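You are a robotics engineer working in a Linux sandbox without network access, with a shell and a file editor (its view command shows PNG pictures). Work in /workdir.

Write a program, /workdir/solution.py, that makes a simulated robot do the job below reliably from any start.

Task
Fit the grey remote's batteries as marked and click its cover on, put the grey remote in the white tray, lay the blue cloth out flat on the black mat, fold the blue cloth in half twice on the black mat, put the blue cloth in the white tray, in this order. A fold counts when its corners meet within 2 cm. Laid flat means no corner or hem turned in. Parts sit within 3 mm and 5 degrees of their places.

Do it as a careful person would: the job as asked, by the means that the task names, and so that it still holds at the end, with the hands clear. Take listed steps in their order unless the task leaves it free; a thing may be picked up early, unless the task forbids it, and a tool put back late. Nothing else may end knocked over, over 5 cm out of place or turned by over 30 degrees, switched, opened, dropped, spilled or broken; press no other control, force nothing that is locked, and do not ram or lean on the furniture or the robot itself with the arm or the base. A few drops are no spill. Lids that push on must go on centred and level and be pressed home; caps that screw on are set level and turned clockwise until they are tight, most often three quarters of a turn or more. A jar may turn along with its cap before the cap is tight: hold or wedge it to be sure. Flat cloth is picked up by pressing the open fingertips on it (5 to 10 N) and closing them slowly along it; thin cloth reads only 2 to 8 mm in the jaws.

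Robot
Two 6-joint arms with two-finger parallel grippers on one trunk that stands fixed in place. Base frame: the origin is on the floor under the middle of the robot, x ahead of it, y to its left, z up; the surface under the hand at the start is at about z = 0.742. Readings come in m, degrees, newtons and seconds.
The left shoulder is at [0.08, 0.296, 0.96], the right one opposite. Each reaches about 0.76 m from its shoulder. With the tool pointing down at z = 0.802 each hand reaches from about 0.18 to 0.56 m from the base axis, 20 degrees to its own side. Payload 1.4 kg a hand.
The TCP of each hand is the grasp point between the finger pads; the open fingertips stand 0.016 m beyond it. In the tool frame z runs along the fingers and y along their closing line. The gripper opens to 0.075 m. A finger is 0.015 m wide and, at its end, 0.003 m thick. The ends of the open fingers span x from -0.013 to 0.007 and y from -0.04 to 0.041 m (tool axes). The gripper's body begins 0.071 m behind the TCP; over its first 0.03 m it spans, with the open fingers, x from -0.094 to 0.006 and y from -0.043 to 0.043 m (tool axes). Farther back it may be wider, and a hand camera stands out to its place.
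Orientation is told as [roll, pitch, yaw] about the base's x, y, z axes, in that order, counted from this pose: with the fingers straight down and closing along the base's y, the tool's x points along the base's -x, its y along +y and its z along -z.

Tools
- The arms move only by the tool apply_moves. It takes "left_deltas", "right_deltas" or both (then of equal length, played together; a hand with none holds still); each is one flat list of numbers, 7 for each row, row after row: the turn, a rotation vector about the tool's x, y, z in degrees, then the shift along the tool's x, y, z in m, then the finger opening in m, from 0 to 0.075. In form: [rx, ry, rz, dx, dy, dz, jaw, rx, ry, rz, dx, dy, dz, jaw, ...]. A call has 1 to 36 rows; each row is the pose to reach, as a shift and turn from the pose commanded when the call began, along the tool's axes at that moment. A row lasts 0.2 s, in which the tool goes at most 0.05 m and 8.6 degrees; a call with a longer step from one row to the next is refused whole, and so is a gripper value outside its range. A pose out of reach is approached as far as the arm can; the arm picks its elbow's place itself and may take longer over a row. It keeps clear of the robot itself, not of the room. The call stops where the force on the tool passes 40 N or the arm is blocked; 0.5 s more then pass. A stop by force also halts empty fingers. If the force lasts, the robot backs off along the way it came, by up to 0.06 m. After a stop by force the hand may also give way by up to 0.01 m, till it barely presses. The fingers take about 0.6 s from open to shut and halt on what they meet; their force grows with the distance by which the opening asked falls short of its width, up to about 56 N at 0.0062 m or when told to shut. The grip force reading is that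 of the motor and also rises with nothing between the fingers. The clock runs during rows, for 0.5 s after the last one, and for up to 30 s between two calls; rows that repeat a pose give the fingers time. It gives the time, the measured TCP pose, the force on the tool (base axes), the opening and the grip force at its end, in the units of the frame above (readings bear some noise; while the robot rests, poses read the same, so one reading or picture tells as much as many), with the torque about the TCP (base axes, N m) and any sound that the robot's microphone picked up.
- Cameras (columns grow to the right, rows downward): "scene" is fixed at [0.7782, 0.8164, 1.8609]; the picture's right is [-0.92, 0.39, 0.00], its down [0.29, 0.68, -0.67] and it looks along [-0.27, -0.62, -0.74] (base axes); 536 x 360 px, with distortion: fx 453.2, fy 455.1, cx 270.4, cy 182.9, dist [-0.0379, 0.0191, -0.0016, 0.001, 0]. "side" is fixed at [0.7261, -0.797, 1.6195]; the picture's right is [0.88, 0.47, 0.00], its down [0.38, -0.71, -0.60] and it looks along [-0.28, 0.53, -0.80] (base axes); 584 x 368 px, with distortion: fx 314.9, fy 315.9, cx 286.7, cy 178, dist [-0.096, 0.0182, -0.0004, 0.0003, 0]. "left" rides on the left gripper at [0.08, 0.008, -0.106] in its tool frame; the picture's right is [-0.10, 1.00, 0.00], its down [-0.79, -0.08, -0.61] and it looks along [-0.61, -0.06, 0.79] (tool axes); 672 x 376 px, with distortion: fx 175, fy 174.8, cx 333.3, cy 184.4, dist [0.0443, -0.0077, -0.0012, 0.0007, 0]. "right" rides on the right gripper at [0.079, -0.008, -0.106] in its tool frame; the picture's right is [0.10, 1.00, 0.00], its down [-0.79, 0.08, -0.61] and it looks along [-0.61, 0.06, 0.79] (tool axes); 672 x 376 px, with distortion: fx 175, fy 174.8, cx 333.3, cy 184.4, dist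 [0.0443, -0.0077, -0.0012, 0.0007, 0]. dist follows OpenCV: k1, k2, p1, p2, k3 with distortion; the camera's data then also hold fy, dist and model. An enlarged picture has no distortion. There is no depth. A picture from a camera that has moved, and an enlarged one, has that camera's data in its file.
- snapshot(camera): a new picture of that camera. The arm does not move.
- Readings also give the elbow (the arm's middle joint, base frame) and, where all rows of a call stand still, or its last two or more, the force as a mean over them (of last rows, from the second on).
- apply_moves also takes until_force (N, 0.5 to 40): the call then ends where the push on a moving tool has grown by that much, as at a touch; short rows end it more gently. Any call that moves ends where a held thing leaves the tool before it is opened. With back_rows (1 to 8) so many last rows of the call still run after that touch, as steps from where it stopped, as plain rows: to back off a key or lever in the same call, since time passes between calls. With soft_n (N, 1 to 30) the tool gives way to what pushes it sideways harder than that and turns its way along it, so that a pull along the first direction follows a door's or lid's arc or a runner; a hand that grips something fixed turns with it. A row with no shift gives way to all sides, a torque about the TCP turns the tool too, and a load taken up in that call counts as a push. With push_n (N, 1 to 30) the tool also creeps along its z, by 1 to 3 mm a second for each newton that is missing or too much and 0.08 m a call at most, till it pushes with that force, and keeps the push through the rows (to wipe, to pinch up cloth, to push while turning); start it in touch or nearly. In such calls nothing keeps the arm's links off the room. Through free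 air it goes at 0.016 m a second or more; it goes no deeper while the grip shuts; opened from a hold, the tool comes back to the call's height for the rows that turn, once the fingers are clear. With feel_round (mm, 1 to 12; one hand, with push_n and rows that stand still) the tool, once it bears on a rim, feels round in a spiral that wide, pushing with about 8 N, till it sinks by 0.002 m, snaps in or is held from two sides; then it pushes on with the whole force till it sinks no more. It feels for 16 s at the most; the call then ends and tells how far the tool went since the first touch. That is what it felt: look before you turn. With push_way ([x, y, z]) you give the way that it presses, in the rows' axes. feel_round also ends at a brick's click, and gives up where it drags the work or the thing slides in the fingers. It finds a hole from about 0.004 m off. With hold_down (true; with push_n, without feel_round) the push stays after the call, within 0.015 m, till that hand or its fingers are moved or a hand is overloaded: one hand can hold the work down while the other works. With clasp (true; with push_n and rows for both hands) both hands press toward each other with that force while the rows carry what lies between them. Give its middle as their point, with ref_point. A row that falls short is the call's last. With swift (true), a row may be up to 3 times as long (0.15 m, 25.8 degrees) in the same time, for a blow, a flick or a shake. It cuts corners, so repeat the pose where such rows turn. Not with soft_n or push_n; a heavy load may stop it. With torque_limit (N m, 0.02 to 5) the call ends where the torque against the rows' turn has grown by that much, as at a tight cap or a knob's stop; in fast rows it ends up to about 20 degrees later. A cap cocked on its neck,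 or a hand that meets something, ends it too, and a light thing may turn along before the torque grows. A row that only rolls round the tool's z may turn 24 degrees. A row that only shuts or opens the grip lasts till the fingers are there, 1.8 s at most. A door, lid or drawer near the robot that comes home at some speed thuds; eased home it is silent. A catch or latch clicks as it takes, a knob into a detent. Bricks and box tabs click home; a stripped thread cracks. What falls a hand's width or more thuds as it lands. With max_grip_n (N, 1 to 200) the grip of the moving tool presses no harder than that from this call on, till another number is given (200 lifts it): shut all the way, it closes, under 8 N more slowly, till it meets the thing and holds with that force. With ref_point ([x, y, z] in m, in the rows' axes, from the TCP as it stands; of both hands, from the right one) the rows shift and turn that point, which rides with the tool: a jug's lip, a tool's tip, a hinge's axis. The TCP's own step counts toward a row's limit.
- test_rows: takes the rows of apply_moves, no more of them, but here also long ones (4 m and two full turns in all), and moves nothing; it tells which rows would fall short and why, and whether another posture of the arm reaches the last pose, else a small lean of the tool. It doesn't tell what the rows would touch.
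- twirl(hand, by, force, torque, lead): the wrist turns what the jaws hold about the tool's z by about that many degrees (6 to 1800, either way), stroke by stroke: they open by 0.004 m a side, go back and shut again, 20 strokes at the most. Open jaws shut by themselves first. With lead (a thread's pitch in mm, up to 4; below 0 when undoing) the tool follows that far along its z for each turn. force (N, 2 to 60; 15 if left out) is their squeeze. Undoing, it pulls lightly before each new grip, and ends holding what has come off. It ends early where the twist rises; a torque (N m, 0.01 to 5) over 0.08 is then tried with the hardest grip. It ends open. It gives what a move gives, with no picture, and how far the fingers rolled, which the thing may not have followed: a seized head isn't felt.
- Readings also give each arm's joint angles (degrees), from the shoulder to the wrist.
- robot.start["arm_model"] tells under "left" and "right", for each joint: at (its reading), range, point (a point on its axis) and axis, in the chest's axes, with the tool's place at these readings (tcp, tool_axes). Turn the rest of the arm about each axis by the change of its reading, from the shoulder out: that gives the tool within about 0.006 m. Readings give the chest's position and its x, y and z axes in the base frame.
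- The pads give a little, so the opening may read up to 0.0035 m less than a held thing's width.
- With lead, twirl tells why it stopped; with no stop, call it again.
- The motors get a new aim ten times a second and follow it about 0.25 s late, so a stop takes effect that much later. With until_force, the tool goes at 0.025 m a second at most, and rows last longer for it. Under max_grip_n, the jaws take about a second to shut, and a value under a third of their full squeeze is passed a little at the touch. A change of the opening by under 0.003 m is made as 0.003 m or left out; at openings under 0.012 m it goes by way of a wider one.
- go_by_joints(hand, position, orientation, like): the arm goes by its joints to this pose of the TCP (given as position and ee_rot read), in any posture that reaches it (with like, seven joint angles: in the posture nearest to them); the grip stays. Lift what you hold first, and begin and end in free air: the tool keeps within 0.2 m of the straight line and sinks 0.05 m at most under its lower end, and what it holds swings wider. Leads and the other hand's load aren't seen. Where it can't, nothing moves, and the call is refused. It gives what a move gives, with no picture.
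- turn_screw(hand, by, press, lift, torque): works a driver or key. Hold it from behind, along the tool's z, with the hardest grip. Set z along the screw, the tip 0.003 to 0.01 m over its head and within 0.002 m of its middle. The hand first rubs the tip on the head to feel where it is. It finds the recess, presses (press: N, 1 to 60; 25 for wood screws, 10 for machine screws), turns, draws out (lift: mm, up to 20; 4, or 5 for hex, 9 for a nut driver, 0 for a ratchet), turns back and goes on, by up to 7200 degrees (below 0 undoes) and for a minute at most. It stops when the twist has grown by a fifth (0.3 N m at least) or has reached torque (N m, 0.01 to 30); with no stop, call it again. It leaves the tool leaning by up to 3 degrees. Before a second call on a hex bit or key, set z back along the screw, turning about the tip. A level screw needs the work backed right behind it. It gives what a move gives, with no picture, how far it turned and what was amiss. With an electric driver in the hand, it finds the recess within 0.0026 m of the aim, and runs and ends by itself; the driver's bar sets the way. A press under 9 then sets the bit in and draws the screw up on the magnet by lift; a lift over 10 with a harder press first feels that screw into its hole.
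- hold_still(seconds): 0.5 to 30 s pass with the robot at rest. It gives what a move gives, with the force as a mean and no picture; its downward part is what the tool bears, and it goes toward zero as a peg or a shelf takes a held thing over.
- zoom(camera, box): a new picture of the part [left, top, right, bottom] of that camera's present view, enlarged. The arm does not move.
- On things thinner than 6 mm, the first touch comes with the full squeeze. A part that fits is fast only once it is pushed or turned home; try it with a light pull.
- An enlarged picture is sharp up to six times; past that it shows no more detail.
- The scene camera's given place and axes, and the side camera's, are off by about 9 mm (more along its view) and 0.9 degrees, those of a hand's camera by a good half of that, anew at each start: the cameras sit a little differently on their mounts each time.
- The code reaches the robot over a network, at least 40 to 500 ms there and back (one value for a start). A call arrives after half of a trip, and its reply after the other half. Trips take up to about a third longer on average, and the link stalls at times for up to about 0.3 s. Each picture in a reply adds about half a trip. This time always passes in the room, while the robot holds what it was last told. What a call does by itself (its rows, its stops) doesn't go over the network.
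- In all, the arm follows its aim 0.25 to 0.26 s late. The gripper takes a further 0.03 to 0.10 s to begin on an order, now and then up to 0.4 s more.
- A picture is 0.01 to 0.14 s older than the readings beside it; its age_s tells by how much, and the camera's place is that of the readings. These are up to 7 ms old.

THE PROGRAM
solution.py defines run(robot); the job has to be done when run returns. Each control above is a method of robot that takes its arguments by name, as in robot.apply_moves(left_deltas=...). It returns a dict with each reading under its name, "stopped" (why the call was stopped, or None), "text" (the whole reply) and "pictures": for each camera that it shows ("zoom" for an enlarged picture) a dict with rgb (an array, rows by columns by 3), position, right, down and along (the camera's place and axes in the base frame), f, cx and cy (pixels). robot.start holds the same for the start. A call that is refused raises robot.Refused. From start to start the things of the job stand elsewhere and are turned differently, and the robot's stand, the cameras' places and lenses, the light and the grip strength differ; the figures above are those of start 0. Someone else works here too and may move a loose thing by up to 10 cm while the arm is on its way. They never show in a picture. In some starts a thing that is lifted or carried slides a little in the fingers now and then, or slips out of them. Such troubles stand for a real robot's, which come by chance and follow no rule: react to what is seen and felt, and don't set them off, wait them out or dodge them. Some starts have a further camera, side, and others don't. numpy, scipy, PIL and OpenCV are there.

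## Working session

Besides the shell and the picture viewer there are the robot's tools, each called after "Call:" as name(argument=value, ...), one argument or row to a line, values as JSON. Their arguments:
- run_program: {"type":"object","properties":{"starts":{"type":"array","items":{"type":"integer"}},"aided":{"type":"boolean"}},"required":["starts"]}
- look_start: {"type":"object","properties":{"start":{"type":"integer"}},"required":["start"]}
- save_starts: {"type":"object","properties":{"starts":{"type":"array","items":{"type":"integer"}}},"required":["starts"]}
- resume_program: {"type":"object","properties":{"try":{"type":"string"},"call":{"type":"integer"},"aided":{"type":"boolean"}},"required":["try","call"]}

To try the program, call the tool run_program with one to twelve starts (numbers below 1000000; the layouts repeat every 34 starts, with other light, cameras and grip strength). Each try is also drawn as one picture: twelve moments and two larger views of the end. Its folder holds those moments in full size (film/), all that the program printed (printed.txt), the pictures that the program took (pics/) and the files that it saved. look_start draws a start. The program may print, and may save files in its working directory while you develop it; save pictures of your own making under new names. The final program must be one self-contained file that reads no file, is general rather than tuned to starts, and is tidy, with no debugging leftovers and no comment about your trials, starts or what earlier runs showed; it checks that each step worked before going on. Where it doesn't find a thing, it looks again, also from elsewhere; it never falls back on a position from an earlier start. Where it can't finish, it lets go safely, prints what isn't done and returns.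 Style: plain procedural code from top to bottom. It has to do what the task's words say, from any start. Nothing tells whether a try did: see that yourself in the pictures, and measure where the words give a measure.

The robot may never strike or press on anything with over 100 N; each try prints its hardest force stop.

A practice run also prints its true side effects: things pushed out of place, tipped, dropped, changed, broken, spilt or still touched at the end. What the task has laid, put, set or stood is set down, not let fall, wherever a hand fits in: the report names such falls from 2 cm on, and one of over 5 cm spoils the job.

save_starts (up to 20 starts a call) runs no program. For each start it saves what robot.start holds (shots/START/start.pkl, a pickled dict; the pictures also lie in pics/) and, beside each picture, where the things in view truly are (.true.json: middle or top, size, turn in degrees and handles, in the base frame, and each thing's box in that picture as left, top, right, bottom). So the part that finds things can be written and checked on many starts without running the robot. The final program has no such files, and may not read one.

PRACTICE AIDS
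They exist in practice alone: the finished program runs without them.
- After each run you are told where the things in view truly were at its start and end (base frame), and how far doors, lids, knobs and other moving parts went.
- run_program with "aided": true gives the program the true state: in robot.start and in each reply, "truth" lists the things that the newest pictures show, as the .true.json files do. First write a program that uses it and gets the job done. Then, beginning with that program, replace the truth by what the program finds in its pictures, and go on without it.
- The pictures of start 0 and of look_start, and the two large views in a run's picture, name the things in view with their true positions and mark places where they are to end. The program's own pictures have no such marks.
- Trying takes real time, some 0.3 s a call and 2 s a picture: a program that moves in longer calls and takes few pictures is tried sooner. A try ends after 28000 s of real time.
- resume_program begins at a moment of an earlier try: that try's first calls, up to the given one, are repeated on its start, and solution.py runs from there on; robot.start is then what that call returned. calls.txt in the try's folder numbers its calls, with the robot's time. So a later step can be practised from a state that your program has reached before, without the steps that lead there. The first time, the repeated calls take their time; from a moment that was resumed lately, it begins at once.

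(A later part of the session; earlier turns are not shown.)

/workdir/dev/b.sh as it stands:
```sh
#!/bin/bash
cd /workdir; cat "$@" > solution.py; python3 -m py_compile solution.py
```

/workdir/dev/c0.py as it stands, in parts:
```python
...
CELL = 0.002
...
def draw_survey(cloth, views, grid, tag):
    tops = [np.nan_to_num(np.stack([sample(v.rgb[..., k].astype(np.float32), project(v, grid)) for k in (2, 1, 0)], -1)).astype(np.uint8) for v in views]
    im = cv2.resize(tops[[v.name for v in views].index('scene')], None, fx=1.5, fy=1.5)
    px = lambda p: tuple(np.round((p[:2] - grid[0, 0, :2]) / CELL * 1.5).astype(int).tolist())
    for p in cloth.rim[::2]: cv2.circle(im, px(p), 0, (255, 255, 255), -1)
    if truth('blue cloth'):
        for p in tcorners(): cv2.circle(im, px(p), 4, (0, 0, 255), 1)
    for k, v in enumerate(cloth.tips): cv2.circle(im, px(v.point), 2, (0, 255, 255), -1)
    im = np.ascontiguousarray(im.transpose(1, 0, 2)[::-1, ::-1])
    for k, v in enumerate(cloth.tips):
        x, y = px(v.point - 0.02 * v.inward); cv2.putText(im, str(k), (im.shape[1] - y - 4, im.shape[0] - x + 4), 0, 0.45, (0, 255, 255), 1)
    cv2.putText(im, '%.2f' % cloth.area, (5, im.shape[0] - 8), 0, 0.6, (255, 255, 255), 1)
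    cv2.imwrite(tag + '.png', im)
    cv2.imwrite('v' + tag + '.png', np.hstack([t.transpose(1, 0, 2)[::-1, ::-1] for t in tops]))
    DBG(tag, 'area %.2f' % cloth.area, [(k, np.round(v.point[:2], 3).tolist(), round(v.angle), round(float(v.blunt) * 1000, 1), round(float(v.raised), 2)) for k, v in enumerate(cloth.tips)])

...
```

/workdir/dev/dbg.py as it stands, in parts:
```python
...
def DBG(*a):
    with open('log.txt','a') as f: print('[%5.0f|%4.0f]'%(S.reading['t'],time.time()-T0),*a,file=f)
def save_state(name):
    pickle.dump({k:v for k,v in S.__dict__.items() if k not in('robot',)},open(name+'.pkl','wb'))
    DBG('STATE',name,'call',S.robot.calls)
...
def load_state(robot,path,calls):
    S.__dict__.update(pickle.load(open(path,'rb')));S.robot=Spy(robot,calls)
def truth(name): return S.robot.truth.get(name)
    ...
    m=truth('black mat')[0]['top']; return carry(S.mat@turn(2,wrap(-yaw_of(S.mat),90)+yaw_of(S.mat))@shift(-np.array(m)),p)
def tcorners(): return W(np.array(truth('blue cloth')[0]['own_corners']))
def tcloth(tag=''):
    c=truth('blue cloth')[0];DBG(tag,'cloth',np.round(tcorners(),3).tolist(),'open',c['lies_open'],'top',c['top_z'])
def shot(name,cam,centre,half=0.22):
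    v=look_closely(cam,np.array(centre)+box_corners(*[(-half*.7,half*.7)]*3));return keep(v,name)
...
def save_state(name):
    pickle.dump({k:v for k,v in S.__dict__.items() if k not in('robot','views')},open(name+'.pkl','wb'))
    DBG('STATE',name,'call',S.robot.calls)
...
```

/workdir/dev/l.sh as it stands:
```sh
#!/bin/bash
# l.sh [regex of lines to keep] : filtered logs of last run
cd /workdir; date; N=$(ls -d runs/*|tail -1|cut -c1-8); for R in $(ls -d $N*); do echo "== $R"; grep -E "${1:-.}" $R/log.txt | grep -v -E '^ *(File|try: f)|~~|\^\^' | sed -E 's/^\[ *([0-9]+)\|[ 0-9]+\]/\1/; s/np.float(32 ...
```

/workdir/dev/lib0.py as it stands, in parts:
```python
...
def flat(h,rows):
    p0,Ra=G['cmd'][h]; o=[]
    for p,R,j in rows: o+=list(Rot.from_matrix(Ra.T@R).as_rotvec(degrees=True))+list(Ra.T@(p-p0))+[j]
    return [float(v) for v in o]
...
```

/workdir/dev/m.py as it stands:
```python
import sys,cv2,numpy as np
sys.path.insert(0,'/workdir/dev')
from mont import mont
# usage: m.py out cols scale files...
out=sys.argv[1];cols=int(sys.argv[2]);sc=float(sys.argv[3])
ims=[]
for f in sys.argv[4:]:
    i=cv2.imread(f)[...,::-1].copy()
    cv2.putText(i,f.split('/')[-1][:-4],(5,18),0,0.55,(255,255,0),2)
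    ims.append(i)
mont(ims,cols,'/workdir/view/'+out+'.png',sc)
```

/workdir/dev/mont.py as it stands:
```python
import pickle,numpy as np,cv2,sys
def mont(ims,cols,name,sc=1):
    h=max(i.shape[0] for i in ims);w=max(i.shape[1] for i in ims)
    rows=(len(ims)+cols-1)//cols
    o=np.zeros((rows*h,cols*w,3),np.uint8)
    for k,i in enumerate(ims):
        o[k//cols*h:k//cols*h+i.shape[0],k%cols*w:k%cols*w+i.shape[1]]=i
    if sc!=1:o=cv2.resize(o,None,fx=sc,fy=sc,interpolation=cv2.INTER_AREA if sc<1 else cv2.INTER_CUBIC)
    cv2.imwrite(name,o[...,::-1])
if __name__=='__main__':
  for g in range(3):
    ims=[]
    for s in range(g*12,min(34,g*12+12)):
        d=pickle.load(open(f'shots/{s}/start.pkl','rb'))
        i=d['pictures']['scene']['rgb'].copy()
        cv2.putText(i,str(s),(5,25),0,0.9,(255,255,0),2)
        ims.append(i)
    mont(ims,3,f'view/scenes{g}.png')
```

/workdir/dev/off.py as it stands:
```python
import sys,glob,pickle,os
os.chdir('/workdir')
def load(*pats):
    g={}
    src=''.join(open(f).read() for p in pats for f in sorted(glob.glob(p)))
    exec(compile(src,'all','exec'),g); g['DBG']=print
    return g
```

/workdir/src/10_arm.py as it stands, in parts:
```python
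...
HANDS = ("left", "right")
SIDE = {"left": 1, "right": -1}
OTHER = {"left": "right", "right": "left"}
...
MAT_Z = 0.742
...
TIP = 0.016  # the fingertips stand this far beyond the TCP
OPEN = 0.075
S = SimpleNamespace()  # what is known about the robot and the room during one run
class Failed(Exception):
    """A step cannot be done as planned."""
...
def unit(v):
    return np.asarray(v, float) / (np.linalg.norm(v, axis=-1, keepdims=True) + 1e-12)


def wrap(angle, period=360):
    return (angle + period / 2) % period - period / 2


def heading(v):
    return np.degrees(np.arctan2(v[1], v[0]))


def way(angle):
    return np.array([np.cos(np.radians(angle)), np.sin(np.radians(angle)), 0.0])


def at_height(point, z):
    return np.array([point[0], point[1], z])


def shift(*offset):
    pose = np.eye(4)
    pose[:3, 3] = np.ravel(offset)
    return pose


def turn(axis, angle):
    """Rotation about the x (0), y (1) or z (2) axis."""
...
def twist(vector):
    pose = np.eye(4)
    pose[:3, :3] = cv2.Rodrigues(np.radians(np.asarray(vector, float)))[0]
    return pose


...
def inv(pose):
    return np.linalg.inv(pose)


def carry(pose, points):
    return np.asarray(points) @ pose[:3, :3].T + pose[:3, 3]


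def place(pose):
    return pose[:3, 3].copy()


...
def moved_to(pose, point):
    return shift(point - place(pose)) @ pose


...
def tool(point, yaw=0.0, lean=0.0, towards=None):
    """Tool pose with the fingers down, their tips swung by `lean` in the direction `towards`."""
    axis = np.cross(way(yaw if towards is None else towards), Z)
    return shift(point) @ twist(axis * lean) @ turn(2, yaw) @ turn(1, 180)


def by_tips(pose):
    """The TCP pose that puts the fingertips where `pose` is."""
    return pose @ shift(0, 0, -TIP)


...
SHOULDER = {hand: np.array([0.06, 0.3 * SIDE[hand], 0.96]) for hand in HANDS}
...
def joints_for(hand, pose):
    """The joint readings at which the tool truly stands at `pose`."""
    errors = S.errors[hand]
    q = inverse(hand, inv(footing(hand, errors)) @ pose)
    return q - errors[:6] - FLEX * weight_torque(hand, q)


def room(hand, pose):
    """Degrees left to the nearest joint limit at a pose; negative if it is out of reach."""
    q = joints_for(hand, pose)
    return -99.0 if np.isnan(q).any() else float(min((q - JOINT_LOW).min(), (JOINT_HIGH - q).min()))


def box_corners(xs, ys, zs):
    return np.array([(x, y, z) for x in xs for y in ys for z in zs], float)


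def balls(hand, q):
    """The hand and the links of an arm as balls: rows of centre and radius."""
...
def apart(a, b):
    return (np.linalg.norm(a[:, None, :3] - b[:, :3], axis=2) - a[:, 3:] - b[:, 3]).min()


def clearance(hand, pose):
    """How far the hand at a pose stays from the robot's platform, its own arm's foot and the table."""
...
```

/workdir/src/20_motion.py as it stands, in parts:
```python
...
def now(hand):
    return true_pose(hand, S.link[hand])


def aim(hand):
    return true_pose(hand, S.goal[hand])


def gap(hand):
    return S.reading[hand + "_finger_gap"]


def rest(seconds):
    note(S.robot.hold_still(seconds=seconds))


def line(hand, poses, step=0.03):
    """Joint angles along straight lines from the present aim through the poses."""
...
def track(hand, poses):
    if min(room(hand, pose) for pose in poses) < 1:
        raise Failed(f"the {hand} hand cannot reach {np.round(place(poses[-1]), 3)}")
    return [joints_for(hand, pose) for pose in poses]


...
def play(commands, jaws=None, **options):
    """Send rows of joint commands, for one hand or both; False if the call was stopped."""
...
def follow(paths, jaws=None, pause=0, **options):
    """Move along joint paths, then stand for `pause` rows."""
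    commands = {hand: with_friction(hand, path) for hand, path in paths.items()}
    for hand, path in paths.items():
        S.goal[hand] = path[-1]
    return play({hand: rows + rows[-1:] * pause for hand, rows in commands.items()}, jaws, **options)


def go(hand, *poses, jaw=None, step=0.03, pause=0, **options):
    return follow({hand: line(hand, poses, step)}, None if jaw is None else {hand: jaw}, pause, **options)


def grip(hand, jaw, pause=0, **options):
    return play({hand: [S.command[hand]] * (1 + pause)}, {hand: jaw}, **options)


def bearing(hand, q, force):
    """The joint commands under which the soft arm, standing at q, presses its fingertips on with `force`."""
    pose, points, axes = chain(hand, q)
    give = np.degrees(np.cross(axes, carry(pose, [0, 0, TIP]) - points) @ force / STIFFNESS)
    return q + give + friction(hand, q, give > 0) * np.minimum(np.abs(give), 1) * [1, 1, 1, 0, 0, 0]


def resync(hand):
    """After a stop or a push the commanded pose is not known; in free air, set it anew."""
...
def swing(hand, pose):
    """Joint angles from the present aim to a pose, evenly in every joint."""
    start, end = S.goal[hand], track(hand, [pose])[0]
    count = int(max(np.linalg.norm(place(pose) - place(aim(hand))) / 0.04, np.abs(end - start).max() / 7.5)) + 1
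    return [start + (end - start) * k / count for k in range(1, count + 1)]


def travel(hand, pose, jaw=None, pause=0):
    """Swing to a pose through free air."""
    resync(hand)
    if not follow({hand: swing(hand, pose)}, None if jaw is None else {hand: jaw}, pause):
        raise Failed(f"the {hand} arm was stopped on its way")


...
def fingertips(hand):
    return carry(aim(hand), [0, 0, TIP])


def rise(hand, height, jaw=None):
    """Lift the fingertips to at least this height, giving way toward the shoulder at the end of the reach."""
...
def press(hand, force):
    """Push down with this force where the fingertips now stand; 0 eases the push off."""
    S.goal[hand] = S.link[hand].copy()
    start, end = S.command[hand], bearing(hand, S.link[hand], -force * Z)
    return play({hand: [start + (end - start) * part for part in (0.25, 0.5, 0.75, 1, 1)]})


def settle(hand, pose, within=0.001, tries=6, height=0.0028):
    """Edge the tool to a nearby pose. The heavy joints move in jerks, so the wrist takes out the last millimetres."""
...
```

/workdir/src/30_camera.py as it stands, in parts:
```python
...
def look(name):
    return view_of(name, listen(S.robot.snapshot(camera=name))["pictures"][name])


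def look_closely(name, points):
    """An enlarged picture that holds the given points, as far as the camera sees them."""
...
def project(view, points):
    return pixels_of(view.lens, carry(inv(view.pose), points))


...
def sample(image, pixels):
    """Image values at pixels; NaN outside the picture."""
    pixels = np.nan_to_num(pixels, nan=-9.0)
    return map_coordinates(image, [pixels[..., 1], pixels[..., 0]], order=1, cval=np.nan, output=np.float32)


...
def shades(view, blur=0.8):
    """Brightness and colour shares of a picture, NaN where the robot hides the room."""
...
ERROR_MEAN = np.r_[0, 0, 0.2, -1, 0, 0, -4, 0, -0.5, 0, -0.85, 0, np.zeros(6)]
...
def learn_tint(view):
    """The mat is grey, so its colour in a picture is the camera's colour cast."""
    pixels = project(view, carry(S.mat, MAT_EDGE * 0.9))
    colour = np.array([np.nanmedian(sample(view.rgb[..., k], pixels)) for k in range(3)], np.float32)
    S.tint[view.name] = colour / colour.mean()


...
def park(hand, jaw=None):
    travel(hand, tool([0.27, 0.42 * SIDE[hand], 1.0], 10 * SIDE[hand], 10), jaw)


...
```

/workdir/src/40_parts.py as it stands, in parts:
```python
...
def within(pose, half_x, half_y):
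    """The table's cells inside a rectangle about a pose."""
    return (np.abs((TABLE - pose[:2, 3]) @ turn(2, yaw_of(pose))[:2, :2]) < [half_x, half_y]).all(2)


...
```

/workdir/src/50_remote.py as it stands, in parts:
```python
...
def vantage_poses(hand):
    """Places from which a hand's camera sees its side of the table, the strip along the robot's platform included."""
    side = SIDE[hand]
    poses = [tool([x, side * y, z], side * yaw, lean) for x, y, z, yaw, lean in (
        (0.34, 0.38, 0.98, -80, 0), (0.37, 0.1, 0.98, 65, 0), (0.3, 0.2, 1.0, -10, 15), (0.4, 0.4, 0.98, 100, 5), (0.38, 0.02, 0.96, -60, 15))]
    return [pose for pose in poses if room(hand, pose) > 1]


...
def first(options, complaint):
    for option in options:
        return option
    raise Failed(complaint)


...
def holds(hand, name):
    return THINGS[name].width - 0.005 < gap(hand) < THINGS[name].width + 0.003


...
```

View /workdir/view/a.png

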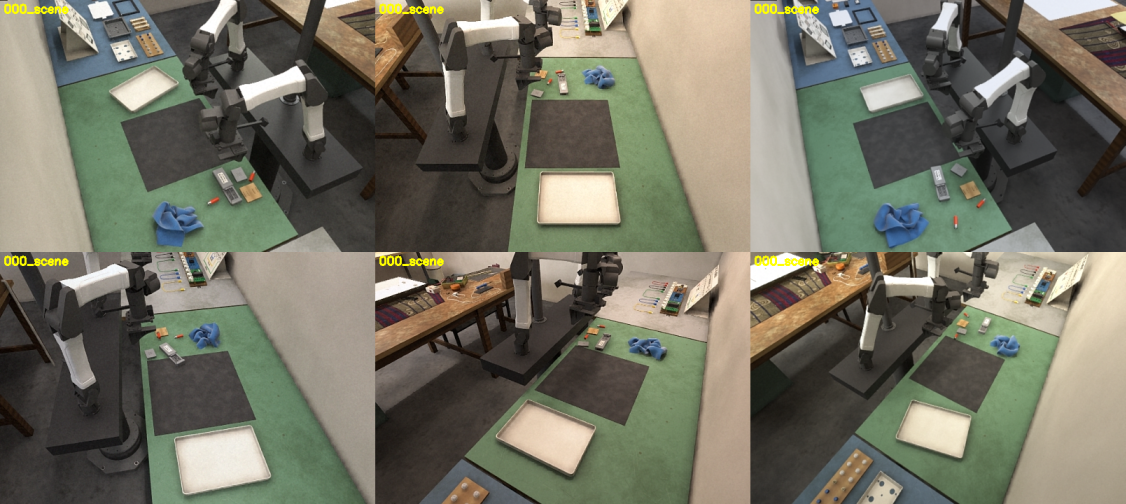

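```bash
cd /workdir
cat > src/60_see.py <<'EOF'
# ---------------------------------------------------------------- seeing the cloth

CLOTH = 0.31  # the length of its sides
BLUE = 0.075  # from this share of blue on, a pixel shows the cloth


def square(middle, half):
    return at_height(middle, MAT_Z) + box_corners((-half, half), (-half, half), [0])


def blue_maps(views, grid):
    return np.array([sample(shades(view, 0.6).blue, project(view, grid)) for view in views])


def footprint(views):
    """The largest patch of the table that every camera which sees it shows as blue; None if there is none."""
    grid = np.dstack([TABLE, np.full(TABLE.shape[:2], MAT_Z + 0.002)])
    maps = blue_maps(views, grid)
    blue = ~(maps < BLUE).any(0) & (maps > BLUE).any(0) & S.table
    count, labels, stats, _ = cv2.connectedComponentsWithStats(blue.astype(np.uint8))
    if count < 2 or stats[1:, 4].max() * CELL ** 2 < 0.04 * CLOTH ** 2:
        return None
    mask = labels == 1 + stats[1:, 4].argmax()
    contour = max(cv2.findContours(mask.astype(np.uint8), cv2.RETR_EXTERNAL, cv2.CHAIN_APPROX_NONE)[0], key=len)[::-1, 0]
    rim = grid[contour[:, 1], contour[:, 0]]
    rim = (np.roll(rim, 1, 0) + 2 * rim + np.roll(rim, -1, 0)) / 4
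    length = np.r_[0, np.cumsum(np.linalg.norm(np.roll(rim, -1, 0) - rim, axis=1))]
    rim = np.column_stack([np.interp(np.arange(0, length[-1], CELL), length[:-1], rim[:, k], period=length[-1]) for k in range(3)])
    return SimpleNamespace(points=grid[mask], middle=grid[mask].mean(0), rim=rim, corners=corners_of(rim),
                           area=mask.sum() * CELL ** 2 / CLOTH ** 2)


def corners_of(rim):
    """The places where an outline juts out, counter-clockwise: their tip, inward way, angle and bluntness."""
    ahead, behind = unit(np.roll(rim, -10, 0) - rim), unit(np.roll(rim, 10, 0) - rim)
    bend = 180 - np.degrees(np.arctan2(np.cross(ahead, behind)[:, 2], (ahead * behind).sum(1))) % 360
    bend += np.linspace(0, 1e-6, len(bend))
    corners = []
    for k in np.flatnonzero(bend > 25):
        if bend[k] == np.take(bend, range(k - 10, k + 11), mode="wrap").max():
            near, far = (np.take(rim, [k + n, k - n], 0, mode="wrap") for n in (4, 18))
            sides = unit(far - near)
            along = np.linalg.lstsq(np.column_stack([sides[0], -sides[1]]), near[1] - near[0], rcond=None)[0]
            corners.append(SimpleNamespace(tip=rim[k], inward=unit((far - rim[k]).sum(0)), blunt=np.linalg.norm(near[0] + along[0] * sides[0] - rim[k]),
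                                           angle=np.degrees(np.arccos(np.clip(sides[0] @ sides[1], -1, 1)))))
    return corners


def stand_back():
    """Lift both hands to where their cameras overlook the mat."""
    paths = {}
    for hand in HANDS:
        rise(hand, 0.85)
        resync(hand)
        point = at_height(place(S.mat) + [-0.17, 0.21 * SIDE[hand], 0], 1.03)
        point = np.clip(point, [0.28, -0.38, 0], [0.34, 0.3, 2])
        paths[hand] = swing(hand, leaning(hand, point, 0.7 * heading(place(S.mat) - point), 12 * unit(at_height(place(S.mat) - point, 0))))
    if not follow(paths, {hand: OPEN for hand in HANDS}, pause=2):
        raise Failed("an arm was stopped on its way")


def survey():
    """The cloth's footprint, if it lies on the mat or close to it."""
    stand_back()
    views = [look_closely(name, square(place(S.mat), 0.25)) for name in S.lens]
    cloth = footprint(views)
    draw_survey(cloth, views)
    return cloth if cloth and np.abs(carry(inv(S.mat), cloth.middle)[:2]).max() < 0.2 else None


def find_heap():
    """Find the cloth anywhere on the table, looking from more and more places."""
    for hand in HANDS:
        for pose in [None] + vantage_poses(hand):
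            if pose is not None:
                park(OTHER[hand])
                travel(hand, pose, pause=2)
            views = [look(name) for name in S.lens]
            cloth = footprint(views)
            draw_survey(cloth, views)
            if cloth and cloth.area > 0.1:
                return cloth
    raise Failed("the blue cloth was not found")


def tip_near(hand, guess, outward, reach=0.04):
    """The point of the cloth near `guess` that juts out farthest, as the hand's camera shows it; None without cloth."""
    steps = np.arange(-reach, reach, 0.001)
    grid = guess + box_corners(steps, steps, [0])
    grid = grid[np.linalg.norm(grid - guess, axis=1) < reach]
    view = look_closely(hand, square(guess, reach))
    points = grid[blue_maps([view], grid)[0] > 0.11]
    tip = points[np.argsort(points @ outward - 0.1 * np.linalg.norm(points - guess, axis=1))[-5:]].mean(0) if len(points) > 20 else None
    mark(view, [guess, tip])
    return tip
EOF
cat > src/70_hold.py <<'EOF'
# ---------------------------------------------------------------- handling the cloth

INSET = 0.026  # a corner is pinched this far from its tip
ON_TOP, AROUND = 0.05, 0.068  # openings that take the top layer of a corner, and all of its layers


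def leaning(hand, point, yaw, tilt=np.zeros(3)):
    """The pose with the fingertips at a point, swung along `tilt` by its length and outward as far as the reach demands."""
    azimuth = heading(point - SHOULDER[hand])
    level = by_tips(tool([0, 0, 0], azimuth + np.clip(wrap(yaw - azimuth), -100, 100)))

    def pose(lean):
        return shift(point) @ twist(np.cross(way(azimuth) * lean + tilt, Z)) @ level

    high = first((lean for lean in range(0, 121, 8) if room(hand, pose(lean)) > 5), f"the {hand} hand cannot reach {np.round(point, 2)}")
    return pose(next(lean for lean in range(max(high - 6, 0), high + 1, 2) if room(hand, pose(lean)) > 5))


def pinch_pose(hand, point, yaw):
    """A pose with both fingertips on the table about a point, as upright and as near to the yaw as may be, and its cost."""
    options = [(lean + 0.6 * abs(turned), yaw + turned, lean) for turned in range(-90, 91, 10) for lean in range(0, 55, 5)]
    azimuth = heading(point - SHOULDER[hand])
    for cost, trial, lean in sorted(options):
        if abs(wrap(trial - azimuth)) < 105:
            pose = by_tips(tool(point + 0.007 * np.sin(np.radians(lean)) * Z, trial, lean))
            if room(hand, pose) > 4 and joints_for(hand, pose)[2] > 32 and clearance(hand, pose) > 0.006:
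                return pose, cost
    return None, np.inf


def closing_yaw(pose):
    return heading(np.cross(pose[:3, 1], Z))


def check_holds():
    if min(gap(hand) for hand in S.holds) < 0.0008:
        raise Failed("the cloth slipped out of the fingers")


def nip(hand, pose, opening):
    """Press the open fingertips on the table, close them slowly along it and lift what they have caught a little."""
    go(hand, shift(0, 0, 0.012) @ pose, jaw=opening, step=0.012, pause=1)
    settle(hand, shift(0, 0, 0.012) @ pose, 0.002, 2, 0.004)
    go(hand, shift(0, 0, -0.003) @ pose, step=0.005, pause=1); peek(hand)
    press(hand, 8)
    pressing = S.command[hand].copy()
    for _ in range(3):
        jaws = [*np.arange(gap(hand) - 0.005, 0.008, -0.005), 0]
        if play({hand: [pressing] * len(jaws)}, {hand: jaws}, max_grip_n=200):
            break
    grip(hand, 0, max_grip_n=45)
    press(hand, 0)
    go(hand, shift(0, 0, 0.012) @ pose, step=0.006)
    resync(hand); peek(hand); DBG('  nip', hand, opening, 'gap', gap(hand))
    return gap(hand) > 0.0008


def hover(hand, pose, opening):
    above = leaning(hand, carry(pose, [0, 0, TIP]) + 0.06 * Z, closing_yaw(pose), at_height(pose[:3, 2], 0) * 60)
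    travel(hand, shift(0, 0, 0.06) @ pose if room(hand, shift(0, 0, 0.06) @ pose) > 2 else above, opening, pause=1)


def corner_pose(hand, corner, yaw):
    inset = np.interp(corner.angle, (100, 140), (INSET, 0.018))
    return pinch_pose(hand, at_height(corner.tip + inset * corner.inward, MAT_Z), yaw)


def take_corner(hand, corner, yaw, opening):
    """Pinch a corner, after a close look at where it lies by now."""
    for wider in (0, 0.009, 0.018):
        pose = corner_pose(hand, corner, yaw)[0]
        if pose is None:
            break
        hover(hand, pose, min(opening + wider, OPEN))
        tip = tip_near(hand, corner.tip, -corner.inward)
        if tip is None or (tip - corner.tip) @ corner.inward < -0.03:
            raise Failed("the cloth has moved")
        corner.tip = tip
        pose = corner_pose(hand, corner, yaw)[0]
        if pose is not None and nip(hand, pose, min(opening + wider, OPEN)):
            return closing_yaw(pose)
    raise Failed("the cloth's corner could not be pinched")


def hold_poses(middle, facing, span):
    """The poses of the hands that hold the cloth, `span` apart across the way `facing`. Close hands lean away from each other."""
    poses = {}
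    for hand, splay in S.holds.items():
        across = SIDE[hand] * way(facing + 90) * (len(S.holds) - 1)
        poses[hand] = leaning(hand, middle + across * span / 2, facing + splay, -across * np.interp(span, (0.1, 0.22), (36, 0)))
    return poses


def lead(*stations, step=0.025, pause=0):
    """Lead the held cloth through stations, each given as the middle between the hands, their facing and their span."""
    paths = {hand: [] for hand in S.holds}
    for station in stations:
        station = np.r_[station[0], station[1:]]
        count = int(np.linalg.norm((station - S.station) * [1, 1, 1, 0.004, 1]) / step) + 1
        for row in np.linspace(S.station, station, count + 1)[1:]:
            for hand, pose in hold_poses(row[:3], *row[3:]).items():
                paths[hand].append(joints_for(hand, pose))
        S.station = station
    done = follow(paths, pause=pause)
    check_holds()
    if not done:
        raise Failed("an arm was stopped while it led the cloth")


def measured_span():
    return np.linalg.norm(carry(now("left"), [0, 0, TIP]) - carry(now("right"), [0, 0, TIP]))


def stretch():
    """Draw the hands apart till the cloth holds them back, and return the span at which it is just taut."""
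    middle, facing, span = S.station[:3], *S.station[3:]
    for span in np.arange(span - 0.01, 0.43, 0.018):
        lead((middle, facing, span), pause=1)
        DBG('   span', round(span, 3), round(measured_span(), 3))
        if measured_span() < span - 0.012:
            break
    return measured_span() - 0.004


def take_pair(corners, outward, opening):
    """Pinch a corner with each hand. `outward`: whether the hands face out of the cloth at their corners."""
    yaws = {hand: heading(corner.inward) + 180 * outward for hand, corner in corners.items()}
    facing = heading(corners["left"].tip - corners["right"].tip) - 90
    yaws["left"] = take_corner("left", corners["left"], yaws["left"], opening)
    S.holds["left"] = 0
    across = way(facing + 90)
    close = np.linalg.norm(corners["left"].tip - corners["right"].tip) < 0.24
    point = fingertips("left") - 0.015 * across
    go("left", leaning("left", point, facing, -40 * across) if close else moved_to(aim("left"), place(aim("left")) - 0.015 * across), step=0.01)
    yaws["right"] = take_corner("right", corners["right"], yaws["right"], opening)
    left, right = (fingertips(hand) for hand in HANDS)
    facing = heading(left - right) - 90
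    S.holds = {hand: wrap(yaw - facing) for hand, yaw in yaws.items()}
    S.station = np.r_[(left + right) / 2, wrap(facing), np.linalg.norm(left - right)]


def let_go(opening=0.04):
    play({hand: [S.command[hand]] * 2 for hand in S.holds}, {hand: opening for hand in S.holds})
    hands, S.holds = S.holds, {}
    follow({hand: line(hand, [aim(hand) @ shift(0, 0, -0.05)], 0.015) for hand in hands})


def drape(middle, facing, span, length=0.29):
    """Lay the hanging cloth's lower half down, moving away from the robot, and come back over it with its upper half."""
    def at(along, height):
        return at_height(middle + along * way(facing), MAT_Z + height), facing, span

    lead(at(-0.13, length + 0.03), at(-0.13, length + 0.008), at(0.115, 0.108), at(0.135, 0.088), step=0.018)
    lead(at(0.045, 0.118), at(-0.035, 0.058), step=0.015, pause=1)
EOF
cat >> dev/dbg.py <<'EOF'
NP=[0]
def pic(im,kind):
    NP[0]+=1;cv2.imwrite('%s%03d.png'%(kind,NP[0]),im);return NP[0]
def mark(view,points):
    im=view.rgb[...,::-1].copy()
    for p,c in zip(points,((0,255,255),(0,0,255),(0,255,0),(255,0,255))):
        if p is not None and np.isfinite(project(view,np.array([p]))).all(): cv2.circle(im,tuple(np.round(project(view,np.array([p]))[0]).astype(int).tolist()),4,c,-1)
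    pic(im,'m')
PEEK=[True]
def peek(hand):
    if PEEK[0]: mark(look_closely(hand,carry(now(hand),box_corners((-0.035,0.035),(-0.04,0.04),(TIP,)))),carry(now(hand),box_corners((0,),(-gap(hand)/2,gap(hand)/2),(TIP,))))
def draw_survey(cloth,views):
    m=place(S.mat) if cloth is None or np.abs(cloth.middle-place(S.mat))[:2].max()<.2 else cloth.middle
    c=.0014;st=np.arange(.27,-.27,-c);g=np.stack(np.broadcast_arrays(m[0]+st[:,None],m[1]+st[None],MAT_Z+.002),-1)
    tops=[np.stack([sample(v.rgb[...,k].astype(np.float32),project(v,g)) for k in(2,1,0)],-1) for v in views]
    im=np.nan_to_num(tops[[v.name for v in views].index('scene')]).astype(np.uint8)
    px=lambda p:(int(round((m[1]+.27-p[1])/c)),int(round((m[0]+.27-p[0])/c)))
    t=truth('blue cloth')
    if t:
        for p in tcorners(): cv2.circle(im,px(p),5,(0,0,255),1)
    if cloth:
        for p in cloth.rim[::2]: cv2.circle(im,px(p),0,(255,255,255),-1)
        for k,v in enumerate(cloth.corners): cv2.circle(im,px(v.tip),2,(0,255,255),-1);cv2.putText(im,str(k),px(v.tip-.02*v.inward+[-.005,.005,0]),0,.45,(0,255,255),1)
        cv2.putText(im,'%.2f'%cloth.area+(' (%.2f)'%t[0]['lies_open'] if t else ''),(5,im.shape[0]-8),0,.6,(255,255,255),1)
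    n=pic(im,'s');pickle.dump((cloth,tcorners() if t else None,t,S.mat,[SimpleNamespace(**{k:v for k,v in w.__dict__.items() if k!='shades'}) for w in views]),open('s%03d.sv'%n,'wb'))
    if cloth: DBG('SURVEY',n,'area %.2f'%cloth.area,[(k,round(v.angle),round(v.blunt*1000)) for k,v in enumerate(cloth.corners)])
def tc(tag):
    if not S.robot.truth: return
    look('scene');p=tcorners();c=truth('blue cloth')[0]
    DBG(tag,np.round(p*1000-[0,0,742]).astype(int).tolist(),'open',c['lies_open'],'top',round(c['top_z']*1000-742),'d',sorted(round(np.linalg.norm(p[i]-p[j])*1000) for i in range(4) for j in range(i)))
def old_state(robot,path,calls):
    load_state(robot,path,calls);S.tint={n:np.ones(3,np.float32) for n in S.lens};S.heard=[];S.holds={}
    for n in S.lens: learn_tint(look(n))
    S.table=within(S.mat,.3,.5)
EOF
cat > dev/t.py <<'EOF'
import sys;sys.path.insert(0,'dev')
from off import *
g=load('src/[1-7]*.py');globals().update(g)
S.errors={h:ERROR_MEAN.copy() for h in HANDS}
def gapb(P):
    b=[np.vstack(balls(h,joints_for(h,P[h]))) for h in HANDS];return round(apart(*b)*1000)
for c1 in([.44,-.02,MAT_Z],[.44,-.15,MAT_Z],[.49,-.15,MAT_Z],[.46,0,MAT_Z]):
  for phi in(0,30):
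    F=shift(c1)@turn(2,phi)
    pl,pr=carry(F,[[.0775-.018-.015,.137,0.012],[-.0775+.018,.137,0]])
    across=way(phi)
    R,cr=pinch_pose('right',pr,phi-45);L0,cl=pinch_pose('left',pl,phi-135)
    out=[]
    for dy,t in((0,30),(0,40),(-45,40),(-45,50)):
        L=leaning('left',pl,phi-90+dy,-t*across);out.append((gapb({'left':L,'right':R}),round(clearance('left',L)*1000)))
    print(c1,phi,cl,cr,out)
S.holds={'left':-45,'right':45}
for span in(.08,.1,.12,.16,.2,.24):
    print(span,[(gapb(P:=hold_poses(np.array(p),f,span)),round(min(clearance(h,P[h]) for h in HANDS)*1000)) for p,f in(([.36,.12,.755],-60),([.36,.05,.9],-30),([.3,-.05,1.05],0),([.55,-.05,.83],0),([.36,-.05,.752],0),([.62,-.15,.83],0))])
EOF
OMP_NUM_THREADS=1 python3 dev/t.py
```

```text
[0.44, -0.02, 0.742] 0 6.0 0.0 [(-21, 36), (-10, 35), (-31, 37), (-28, 36)]
[0.44, -0.02, 0.742] 30 0.0 0.0 [(12, 26), (13, 21), (-10, 25), (4, 22)]
[0.44, -0.15, 0.742] 0 0.0 0.0 [(-25, 39), (-23, 37), (-21, 39), (-14, 36)]
[0.44, -0.15, 0.742] 30 0.0 0.0 [(5, 28), (11, 21), (-6, 27), (9, 22)]
[0.49, -0.15, 0.742] 0 59.0 0.0 [(-31, 40), (-30, 39), (-32, 35), (-22, 33)]
[0.49, -0.15, 0.742] 30 5.0 0.0 [(-1, 29), (7, 22), (-1, 30), (13, 24)]
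[0.46, 0, 0.742] 0 6.0 48.0 [(-18, 39), (-20, 37), (-16, 37), (-8, 37)]
[0.46, 0, 0.742] 30 0.0 0.0 [(8, 27), (10, 23), (-13, 27), (4, 24)]
0.08 [(20, -6), (22, 109), (24, 102), (29, 99), (21, 23), (53, 62)]
0.1 [(40, -14), (42, 107), (44, 100), (47, 100), (41, 23), (70, 68)]
0.12 [(46, -15), (47, 120), (49, 94), (54, 104), (46, 27), (76, 77)]
0.16 [(36, -7), (38, 143), (54, 86), (55, 111), (37, 34), (89, 93)]
0.2 [(31, 12), (32, 145), (64, 85), (52, 117), (31, 40), (84, 105)]
0.24 [(50, 18), (51, 132), (86, 82), (68, 116), (50, 41), (97, 105)]
```

```bash
cd /workdir && python3 - <<'EOF'
s=open('src/70_hold.py').read()
s=s.replace("(0.1, 0.22), (36, 0)","(0.09, 0.2), (28, 0)")
a=s.index("def let_go");s=s[:a]
s=s.replace('''    S.station = np.r_[(left + right) / 2, wrap(facing), np.linalg.norm(left - right)]
''','''    raise_holds((left + right) / 2, wrap(facing), np.linalg.norm(left - right))
''')
s=s.replace('''def measured_span''','''def raise_holds(middle, facing, span):
    """Lift the pinched cloth a little, bringing the hands into their carrying attitudes."""
    S.station = np.r_[max(middle[0], 0.37), middle[1], middle[2] + 0.08, facing, span]
    paths = {hand: swing(hand, pose) for hand, pose in hold_poses(S.station[:3], facing, span).items()}
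    count = max(len(path) for path in paths.values()) + 2
    follow({hand: list(np.linspace(S.goal[hand], path[-1], count)[1:]) for hand, path in paths.items()})
    check_holds()


def measured_span''')
s+='''def let_go(opening=0.04):
    play({hand: [S.command[hand]] * 2 for hand in S.holds}, {hand: opening for hand in S.holds})
    hands, S.holds = S.holds, {}
    follow({hand: line(hand, [aim(hand) @ shift(0, 0, -0.05)], 0.015) for hand in hands})


def unpinch(hand, outward, force=4, opening=0.05):
    """Undo a pinch: press the fingertips on the cloth and open them while they slide out toward the corner."""
    start = pinch_pose(hand, at_height(carry(now(hand), [0, 0, TIP]), MAT_Z), closing_yaw(aim(hand)))[0]
    go(hand, shift(0, 0, -0.002) @ start, step=0.004, pause=1)
    jaws = np.arange(0.013, opening + 0.001, 0.005)
    path = track(hand, [shift(outward * jaw / 2) @ start for jaw in jaws])
    S.goal[hand] = path[-1]
    pushes = [bearing(hand, q, force * (0.5 * outward - Z)) - q for q in path]
    play({hand: [bearing(hand, S.link[hand], -force * Z)] * 2})
    play({hand: [q + push for q, push in zip(path, pushes)]}, {hand: jaws}); peek(hand)
    del S.holds[hand]
    go(hand, shift(0, 0, 0.05) @ now(hand), step=0.015)


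def drape(middle, facing, span, length=0.29):
    """Lay the hanging cloth's lower half down, moving away from the robot, and come back over it with its upper half."""
    def at(along, height):
        return at_height(middle + along * way(facing), MAT_Z + height), facing, span

    lead(at(-0.135, length + 0.008), at(0.115, 0.108), at(0.135, 0.088), step=0.018)
    lead(at(0.045, 0.118), at(-0.035, 0.058), step=0.015, pause=1)


def corner_at(cloth, point):
    return min(cloth.corners, key=lambda corner: np.linalg.norm((corner.tip - point)[:2]))


def fold(corners, opening, middle, facing, width):
    take_pair(corners, False, opening); tc('taken')
    lead((at_height(middle - 0.135 * way(facing), MAT_Z + 0.32), facing, S.station[4]))
    span = stretch(); tc('hung'); pic(shot('x', 'scene', S.station[:3] - 0.15 * Z).rgb[..., ::-1], 'm')
    drape(middle, facing, span); tc('draped')
    spots = {}
    for hand in HANDS:
        outward = way(facing + SIDE[hand] * 135)
        guess = at_height(middle - 0.07 * way(facing) + SIDE[hand] * width / 2 * way(facing + 90), MAT_Z + 0.002)
        spots[hand] = tip_near(hand, guess, outward, 0.06) - 0.036 * outward
    across = spots["left"] - spots["right"]
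    middle, facing = (spots["left"] + spots["right"]) / 2, heading(across) - 90
    DBG('spots', spots, np.linalg.norm(across), span)
    lead((at_height(middle, MAT_Z + 0.03), facing, span), (at_height(middle, MAT_Z + 0.008), facing, span), step=0.012, pause=1); tc('placed')
    for hand in HANDS: peek(hand)
    if opening == AROUND:
        let_go()
    else:
        for hand in HANDS:
            unpinch(hand, way(facing + SIDE[hand] * 135))
'''
open('src/70_hold.py','w').write(s)
EOF
cat > dev/e7.py <<'EOF'
@guard
def run(robot):
    old_state(robot,'/workdir/runs/020_start1/flat.pkl',210)
    m=place(S.mat);c=survey();tc('flat');c1=m+[.02,0,0]
    fold({'left':corner_at(c,m+[-.2,.2,0]),'right':corner_at(c,m+[-.2,-.2,0])},ON_TOP,c1,35,.3)
    c=survey();tc('half');save_state('half')
    F=shift(c.middle)@turn(2,35)
    fold({'left':corner_at(c,carry(F,[.08,.16,0])),'right':corner_at(c,carry(F,[-.08,.16,0]))},AROUND,m,0,.15)
    c=survey();tc('quarter');save_state('quarter')
EOF
dev/b.sh src/[1-7]*.py dev/dbg.py dev/e7.py
```

```text
(no output)
```

Call:
resume_program(
  try="020_start1",
  call=210,
  aided=true,
)

```text
start 1: the program ran to its end; ended at 428 s after 89 calls; force stops 0; side effects: hb cloth is still touched; picture: runs/052_start1/film.png
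truly, at the start (base frame, m): grey remote middle [0.362, 0.299, 0.751], turned -94.0 degrees; red battery middle [0.269, 0.489, 0.747], turned 28.0 degrees; red battery middle [0.223, 0.281, 0.747], turned -67.0 degrees; battery cover middle [0.288, 0.243, 0.746], turned -81.0 degrees; white tray top [0.485, -0.418, 0.744], turned -67.0 degrees; blue cloth middle [0.549, 0.351, 0.757], its own corners [[0.447, 0.368, 0.741], [0.49, 0.269, 0.741], [0.627, 0.377, 0.741], [0.498, 0.445, 0.747]], 30% lying open; black mat top [0.436, -0.03, 0.742], turned -90.0 degrees; battery rest middle [0.269, 0.35, 0.745], turned -90.0 degrees
truly, at the end (base frame, m): grey remote middle [0.362, 0.299, 0.751], turned -94.0 degrees; red battery middle [0.269, 0.489, 0.747], turned 28.0 degrees; red battery middle [0.223, 0.281, 0.747], turned -67.0 degrees; battery cover middle [0.288, 0.243, 0.746], turned -81.0 degrees; white tray top [0.485, -0.418, 0.744], turned -67.0 degrees; blue cloth middle [0.447, -0.017, 0.754], its own corners [[0.407, 0.099, 0.781], [0.38, 0.081, 0.75], [0.448, -0.189, 0.748], [0.442, -0.181, 0.746]], 36% lying open; black mat top [0.436, -0.03, 0.742], turned -90.0 degrees; battery rest middle [0.269, 0.35, 0.745], turned -90.0 degrees
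```

```bash
cd /workdir && W=250 dev/l.sh; python3 dev/m.py a 5 0.45 $(ls -tr $(ls -d runs/*|tail -1)/[ms]0*.png)
```

```text
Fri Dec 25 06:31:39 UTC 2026
== runs/052_start1
318 SURVEY 1 area 0.97 [(0, 61, 3), (1, 87, 1), (2, 99, 3), (3, 92, 2)]
318 flat [[292, 125, 2], [596, 98, 2], [575, -194, 5], [276, -192, 7]] open 0.94 top 19 d [293, 299, 305, 317, 426, 432]
326 >> call 227 ['stopped in row 2 (left hand): the held thing left the tool; the commanded pose is now the measured one']
339 nip left 0.05 gap 0.0025
348 >> call 242 ['stopped in row 3 (right hand): the held thing left the tool; the commanded pose is now the measured one']
361 nip right 0.05 gap 0.002
362 taken [[370, 107, 96], [587, 111, 1], [570, -198, 1], [342, -161, 106]] open 0.68 top 108 d [237, 254, 270, 309, 377, 381]
366 span 0.233 0.237
367 span 0.251 0.25
368 span 0.269 0.255
368 hung [[254, -11, 320], [274, 22, 80], [424, -216, 37], [404, -248, 327]] open 0.15 top 346 d [243, 281, 285, 292, 389, 389]
377 draped [[334, 38, 64], [379, 65, 1], [443, -214, 9], [492, -188, 75]] open 0.46 top 75 d [82, 86, 276, 280, 286, 286]
377 spots {'left': array([0.3916, 0.0509, 0.744 ]), 'right': array([ 0.4478, -0.1757, 0.744 ])} 0.23352233262429373 0.251112576687541
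380 placed [[369, 72, 11], [379, 65, 1], [442, -212, 9], [430, -199, 21]] open 0.42 top 33 d [16, 21, 270, 278, 283, 293]
398 SURVEY 15 area 0.43 [(0, 99, 3), (1, 97, 1), (2, 93, 1), (3, 127, 2), (4, 158, 1), (5, 158, 3)]
398 half [[350, 77, 9], [379, 65, 1], [442, -214, 8], [435, -215, 6]] open 0.46 top 27 d [7, 32, 285, 285, 303, 305]
398 STATE half call 283
408 >> call 290 ['stopped in row 2 (left hand): the held thing left the tool; the commanded pose is now the measured one']
421 nip left 0.068 gap 0.0031
428 Traceback (most recent call last):
 fold({'left':corner_at(c,carry(F,[.08,.16,0])),'right':corner_at(c,carry(F,[-.08,.16,0]))},AROUND,m,0,.15)
 take_pair(corners, False, opening); tc('taken')
 yaws["right"] = take_corner("right", corners["right"], yaws["right"], opening)
 raise Failed("the cloth has moved")
<run_path>.Failed: the cloth has moved
```

View /workdir/view/a.png

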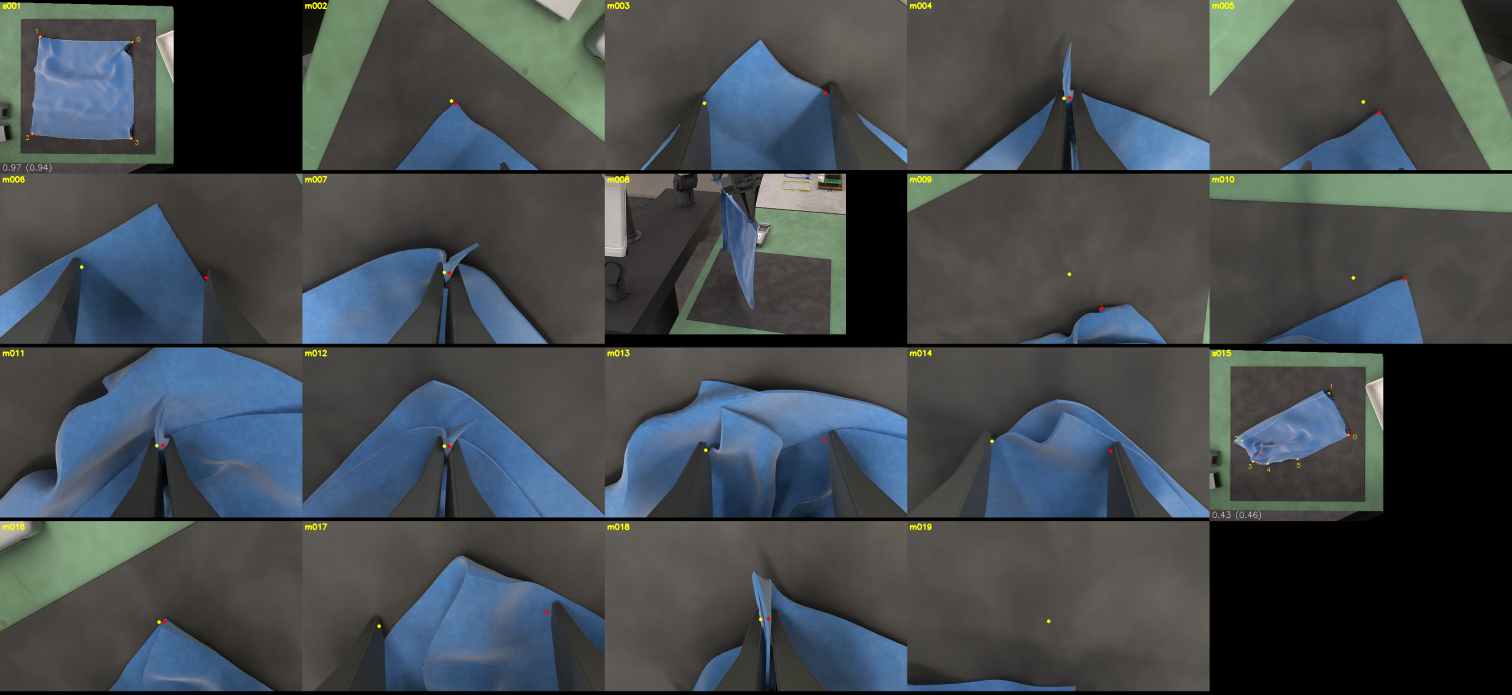

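```bash
cd /workdir && ls runs/052_start1/pics | head -60 | tr '\n' ' '; ls runs/052_start1/film | tr '\n' ' '; R=runs/052_start1; python3 dev/m.py a 2 1.1 $R/m008.png $R/m011.png $R/s001.png $R/s015.png
```

```text
244_zoom.json 244_zoom.png 245_scene.json 245_scene.png 246_right.json 246_right.png 247_left.json 247_left.png 248_side.json 248_side.png 250_zoom.json 250_zoom.png 251_zoom.json 251_zoom.png 252_zoom.json 252_zoom.png 253_zoom.json 253_zoom.png 254_scene.json 254_scene.png 256_zoom.json 256_zoom.png 259_zoom.json 259_zoom.png 268_zoom.json 268_zoom.png 271_zoom.json 271_zoom.png 275_zoom.json 275_zoom.png 284_zoom.json 284_zoom.png 286_scene.json 286_scene.png 291_scene.json 291_scene.png 292_zoom.json 292_zoom.png 295_scene.json 295_scene.png 296_zoom.json 296_zoom.png 297_zoom.json 297_zoom.png 299_scene.json 299_scene.png 300_zoom.json 300_zoom.png 301_zoom.json 301_zoom.png 305_zoom.json 305_zoom.png 310_zoom.json 310_zoom.png 315_zoom.json 315_zoom.png 316_zoom.json 316_zoom.png 317_zoom.json 317_zoom.png 00_0s.png 01_26s.png 02_55s.png 03_83s.png 04_110s.png 05_142s.png 06_185s.png 07_238s.png 08_295s.png 09_335s.png 10_377s.png 11_428s.png 
```

View /workdir/view/a.png

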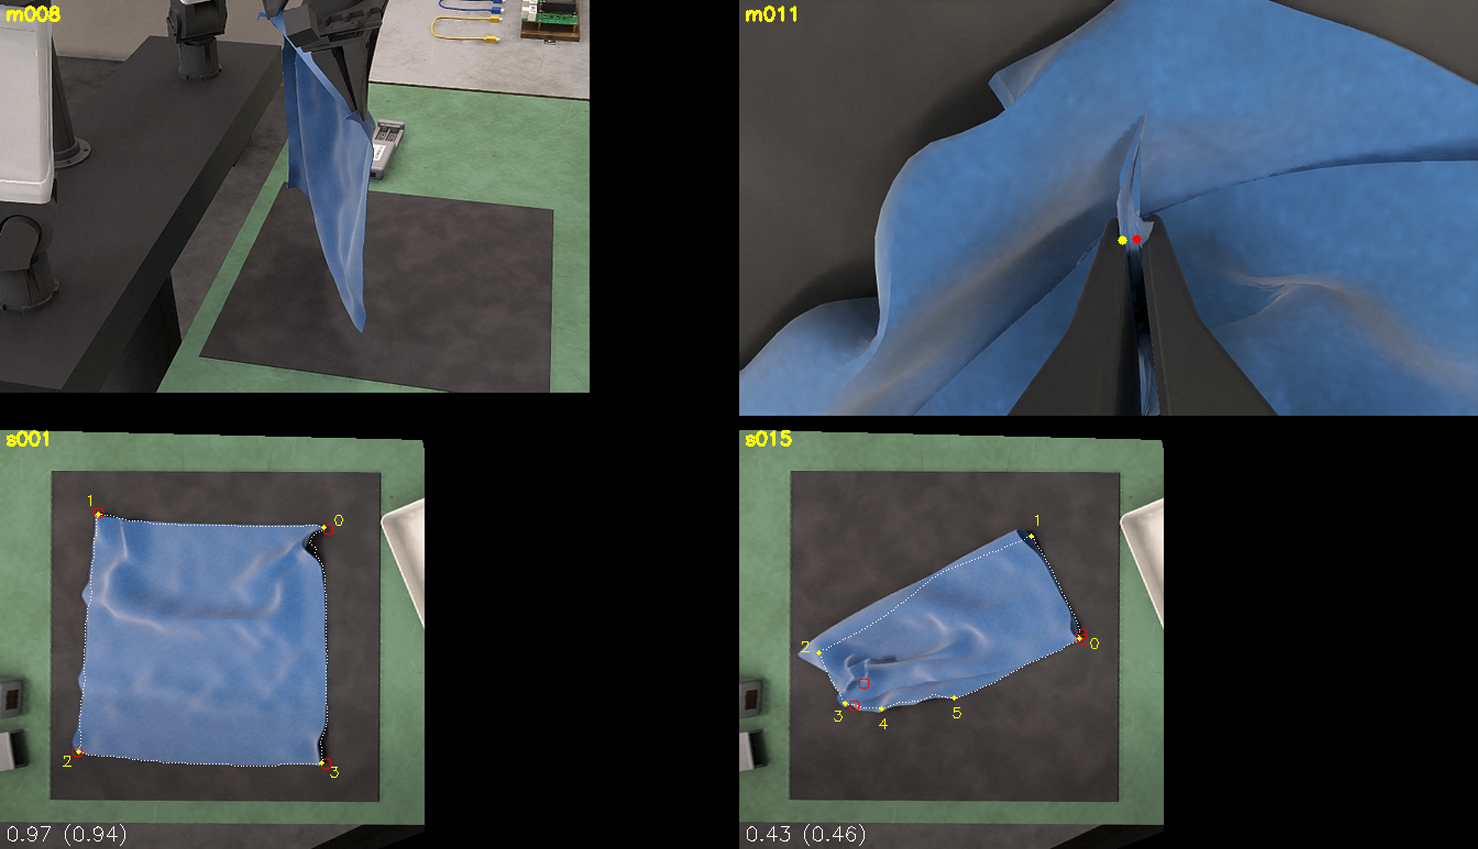

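```bash
cd /workdir && cat > dev/e7.py <<'EOF'
def both(tag):
    tc(tag)
    for n in S.fixed: pic(shot('x', n, S.station[:3] - 0.15 * Z,.2).rgb[..., ::-1], 'm')
@guard
def run(robot):
    old_state(robot,'/workdir/runs/020_start1/flat.pkl',210);PEEK[0]=False
    m=place(S.mat);c=survey();tc('flat');c1=m+[.02,0,0]
    take_pair({'left':corner_at(c,m+[-.2,.2,0]),'right':corner_at(c,m+[-.2,-.2,0])},False,ON_TOP)
    p=at_height(c1-[.06,0,0],MAT_Z+.35)
    lead((p,0,S.station[4]));span=stretch();lead((p,0,span));save_state('hung');both('hung')
    rest(6);both('rested')
    for k in range(2):
        follow({h:[joints_for(h,hold_poses(p+d,0,span)[h]) for d in [.04*X,-.04*X]*4+[0*X]] for h in HANDS});rest(2);both('shaken')
    lead((p,-40,span));rest(1);both('turned')
EOF
dev/b.sh src/[1-7]*.py dev/dbg.py dev/e7.py
```

```text
(no output)
```

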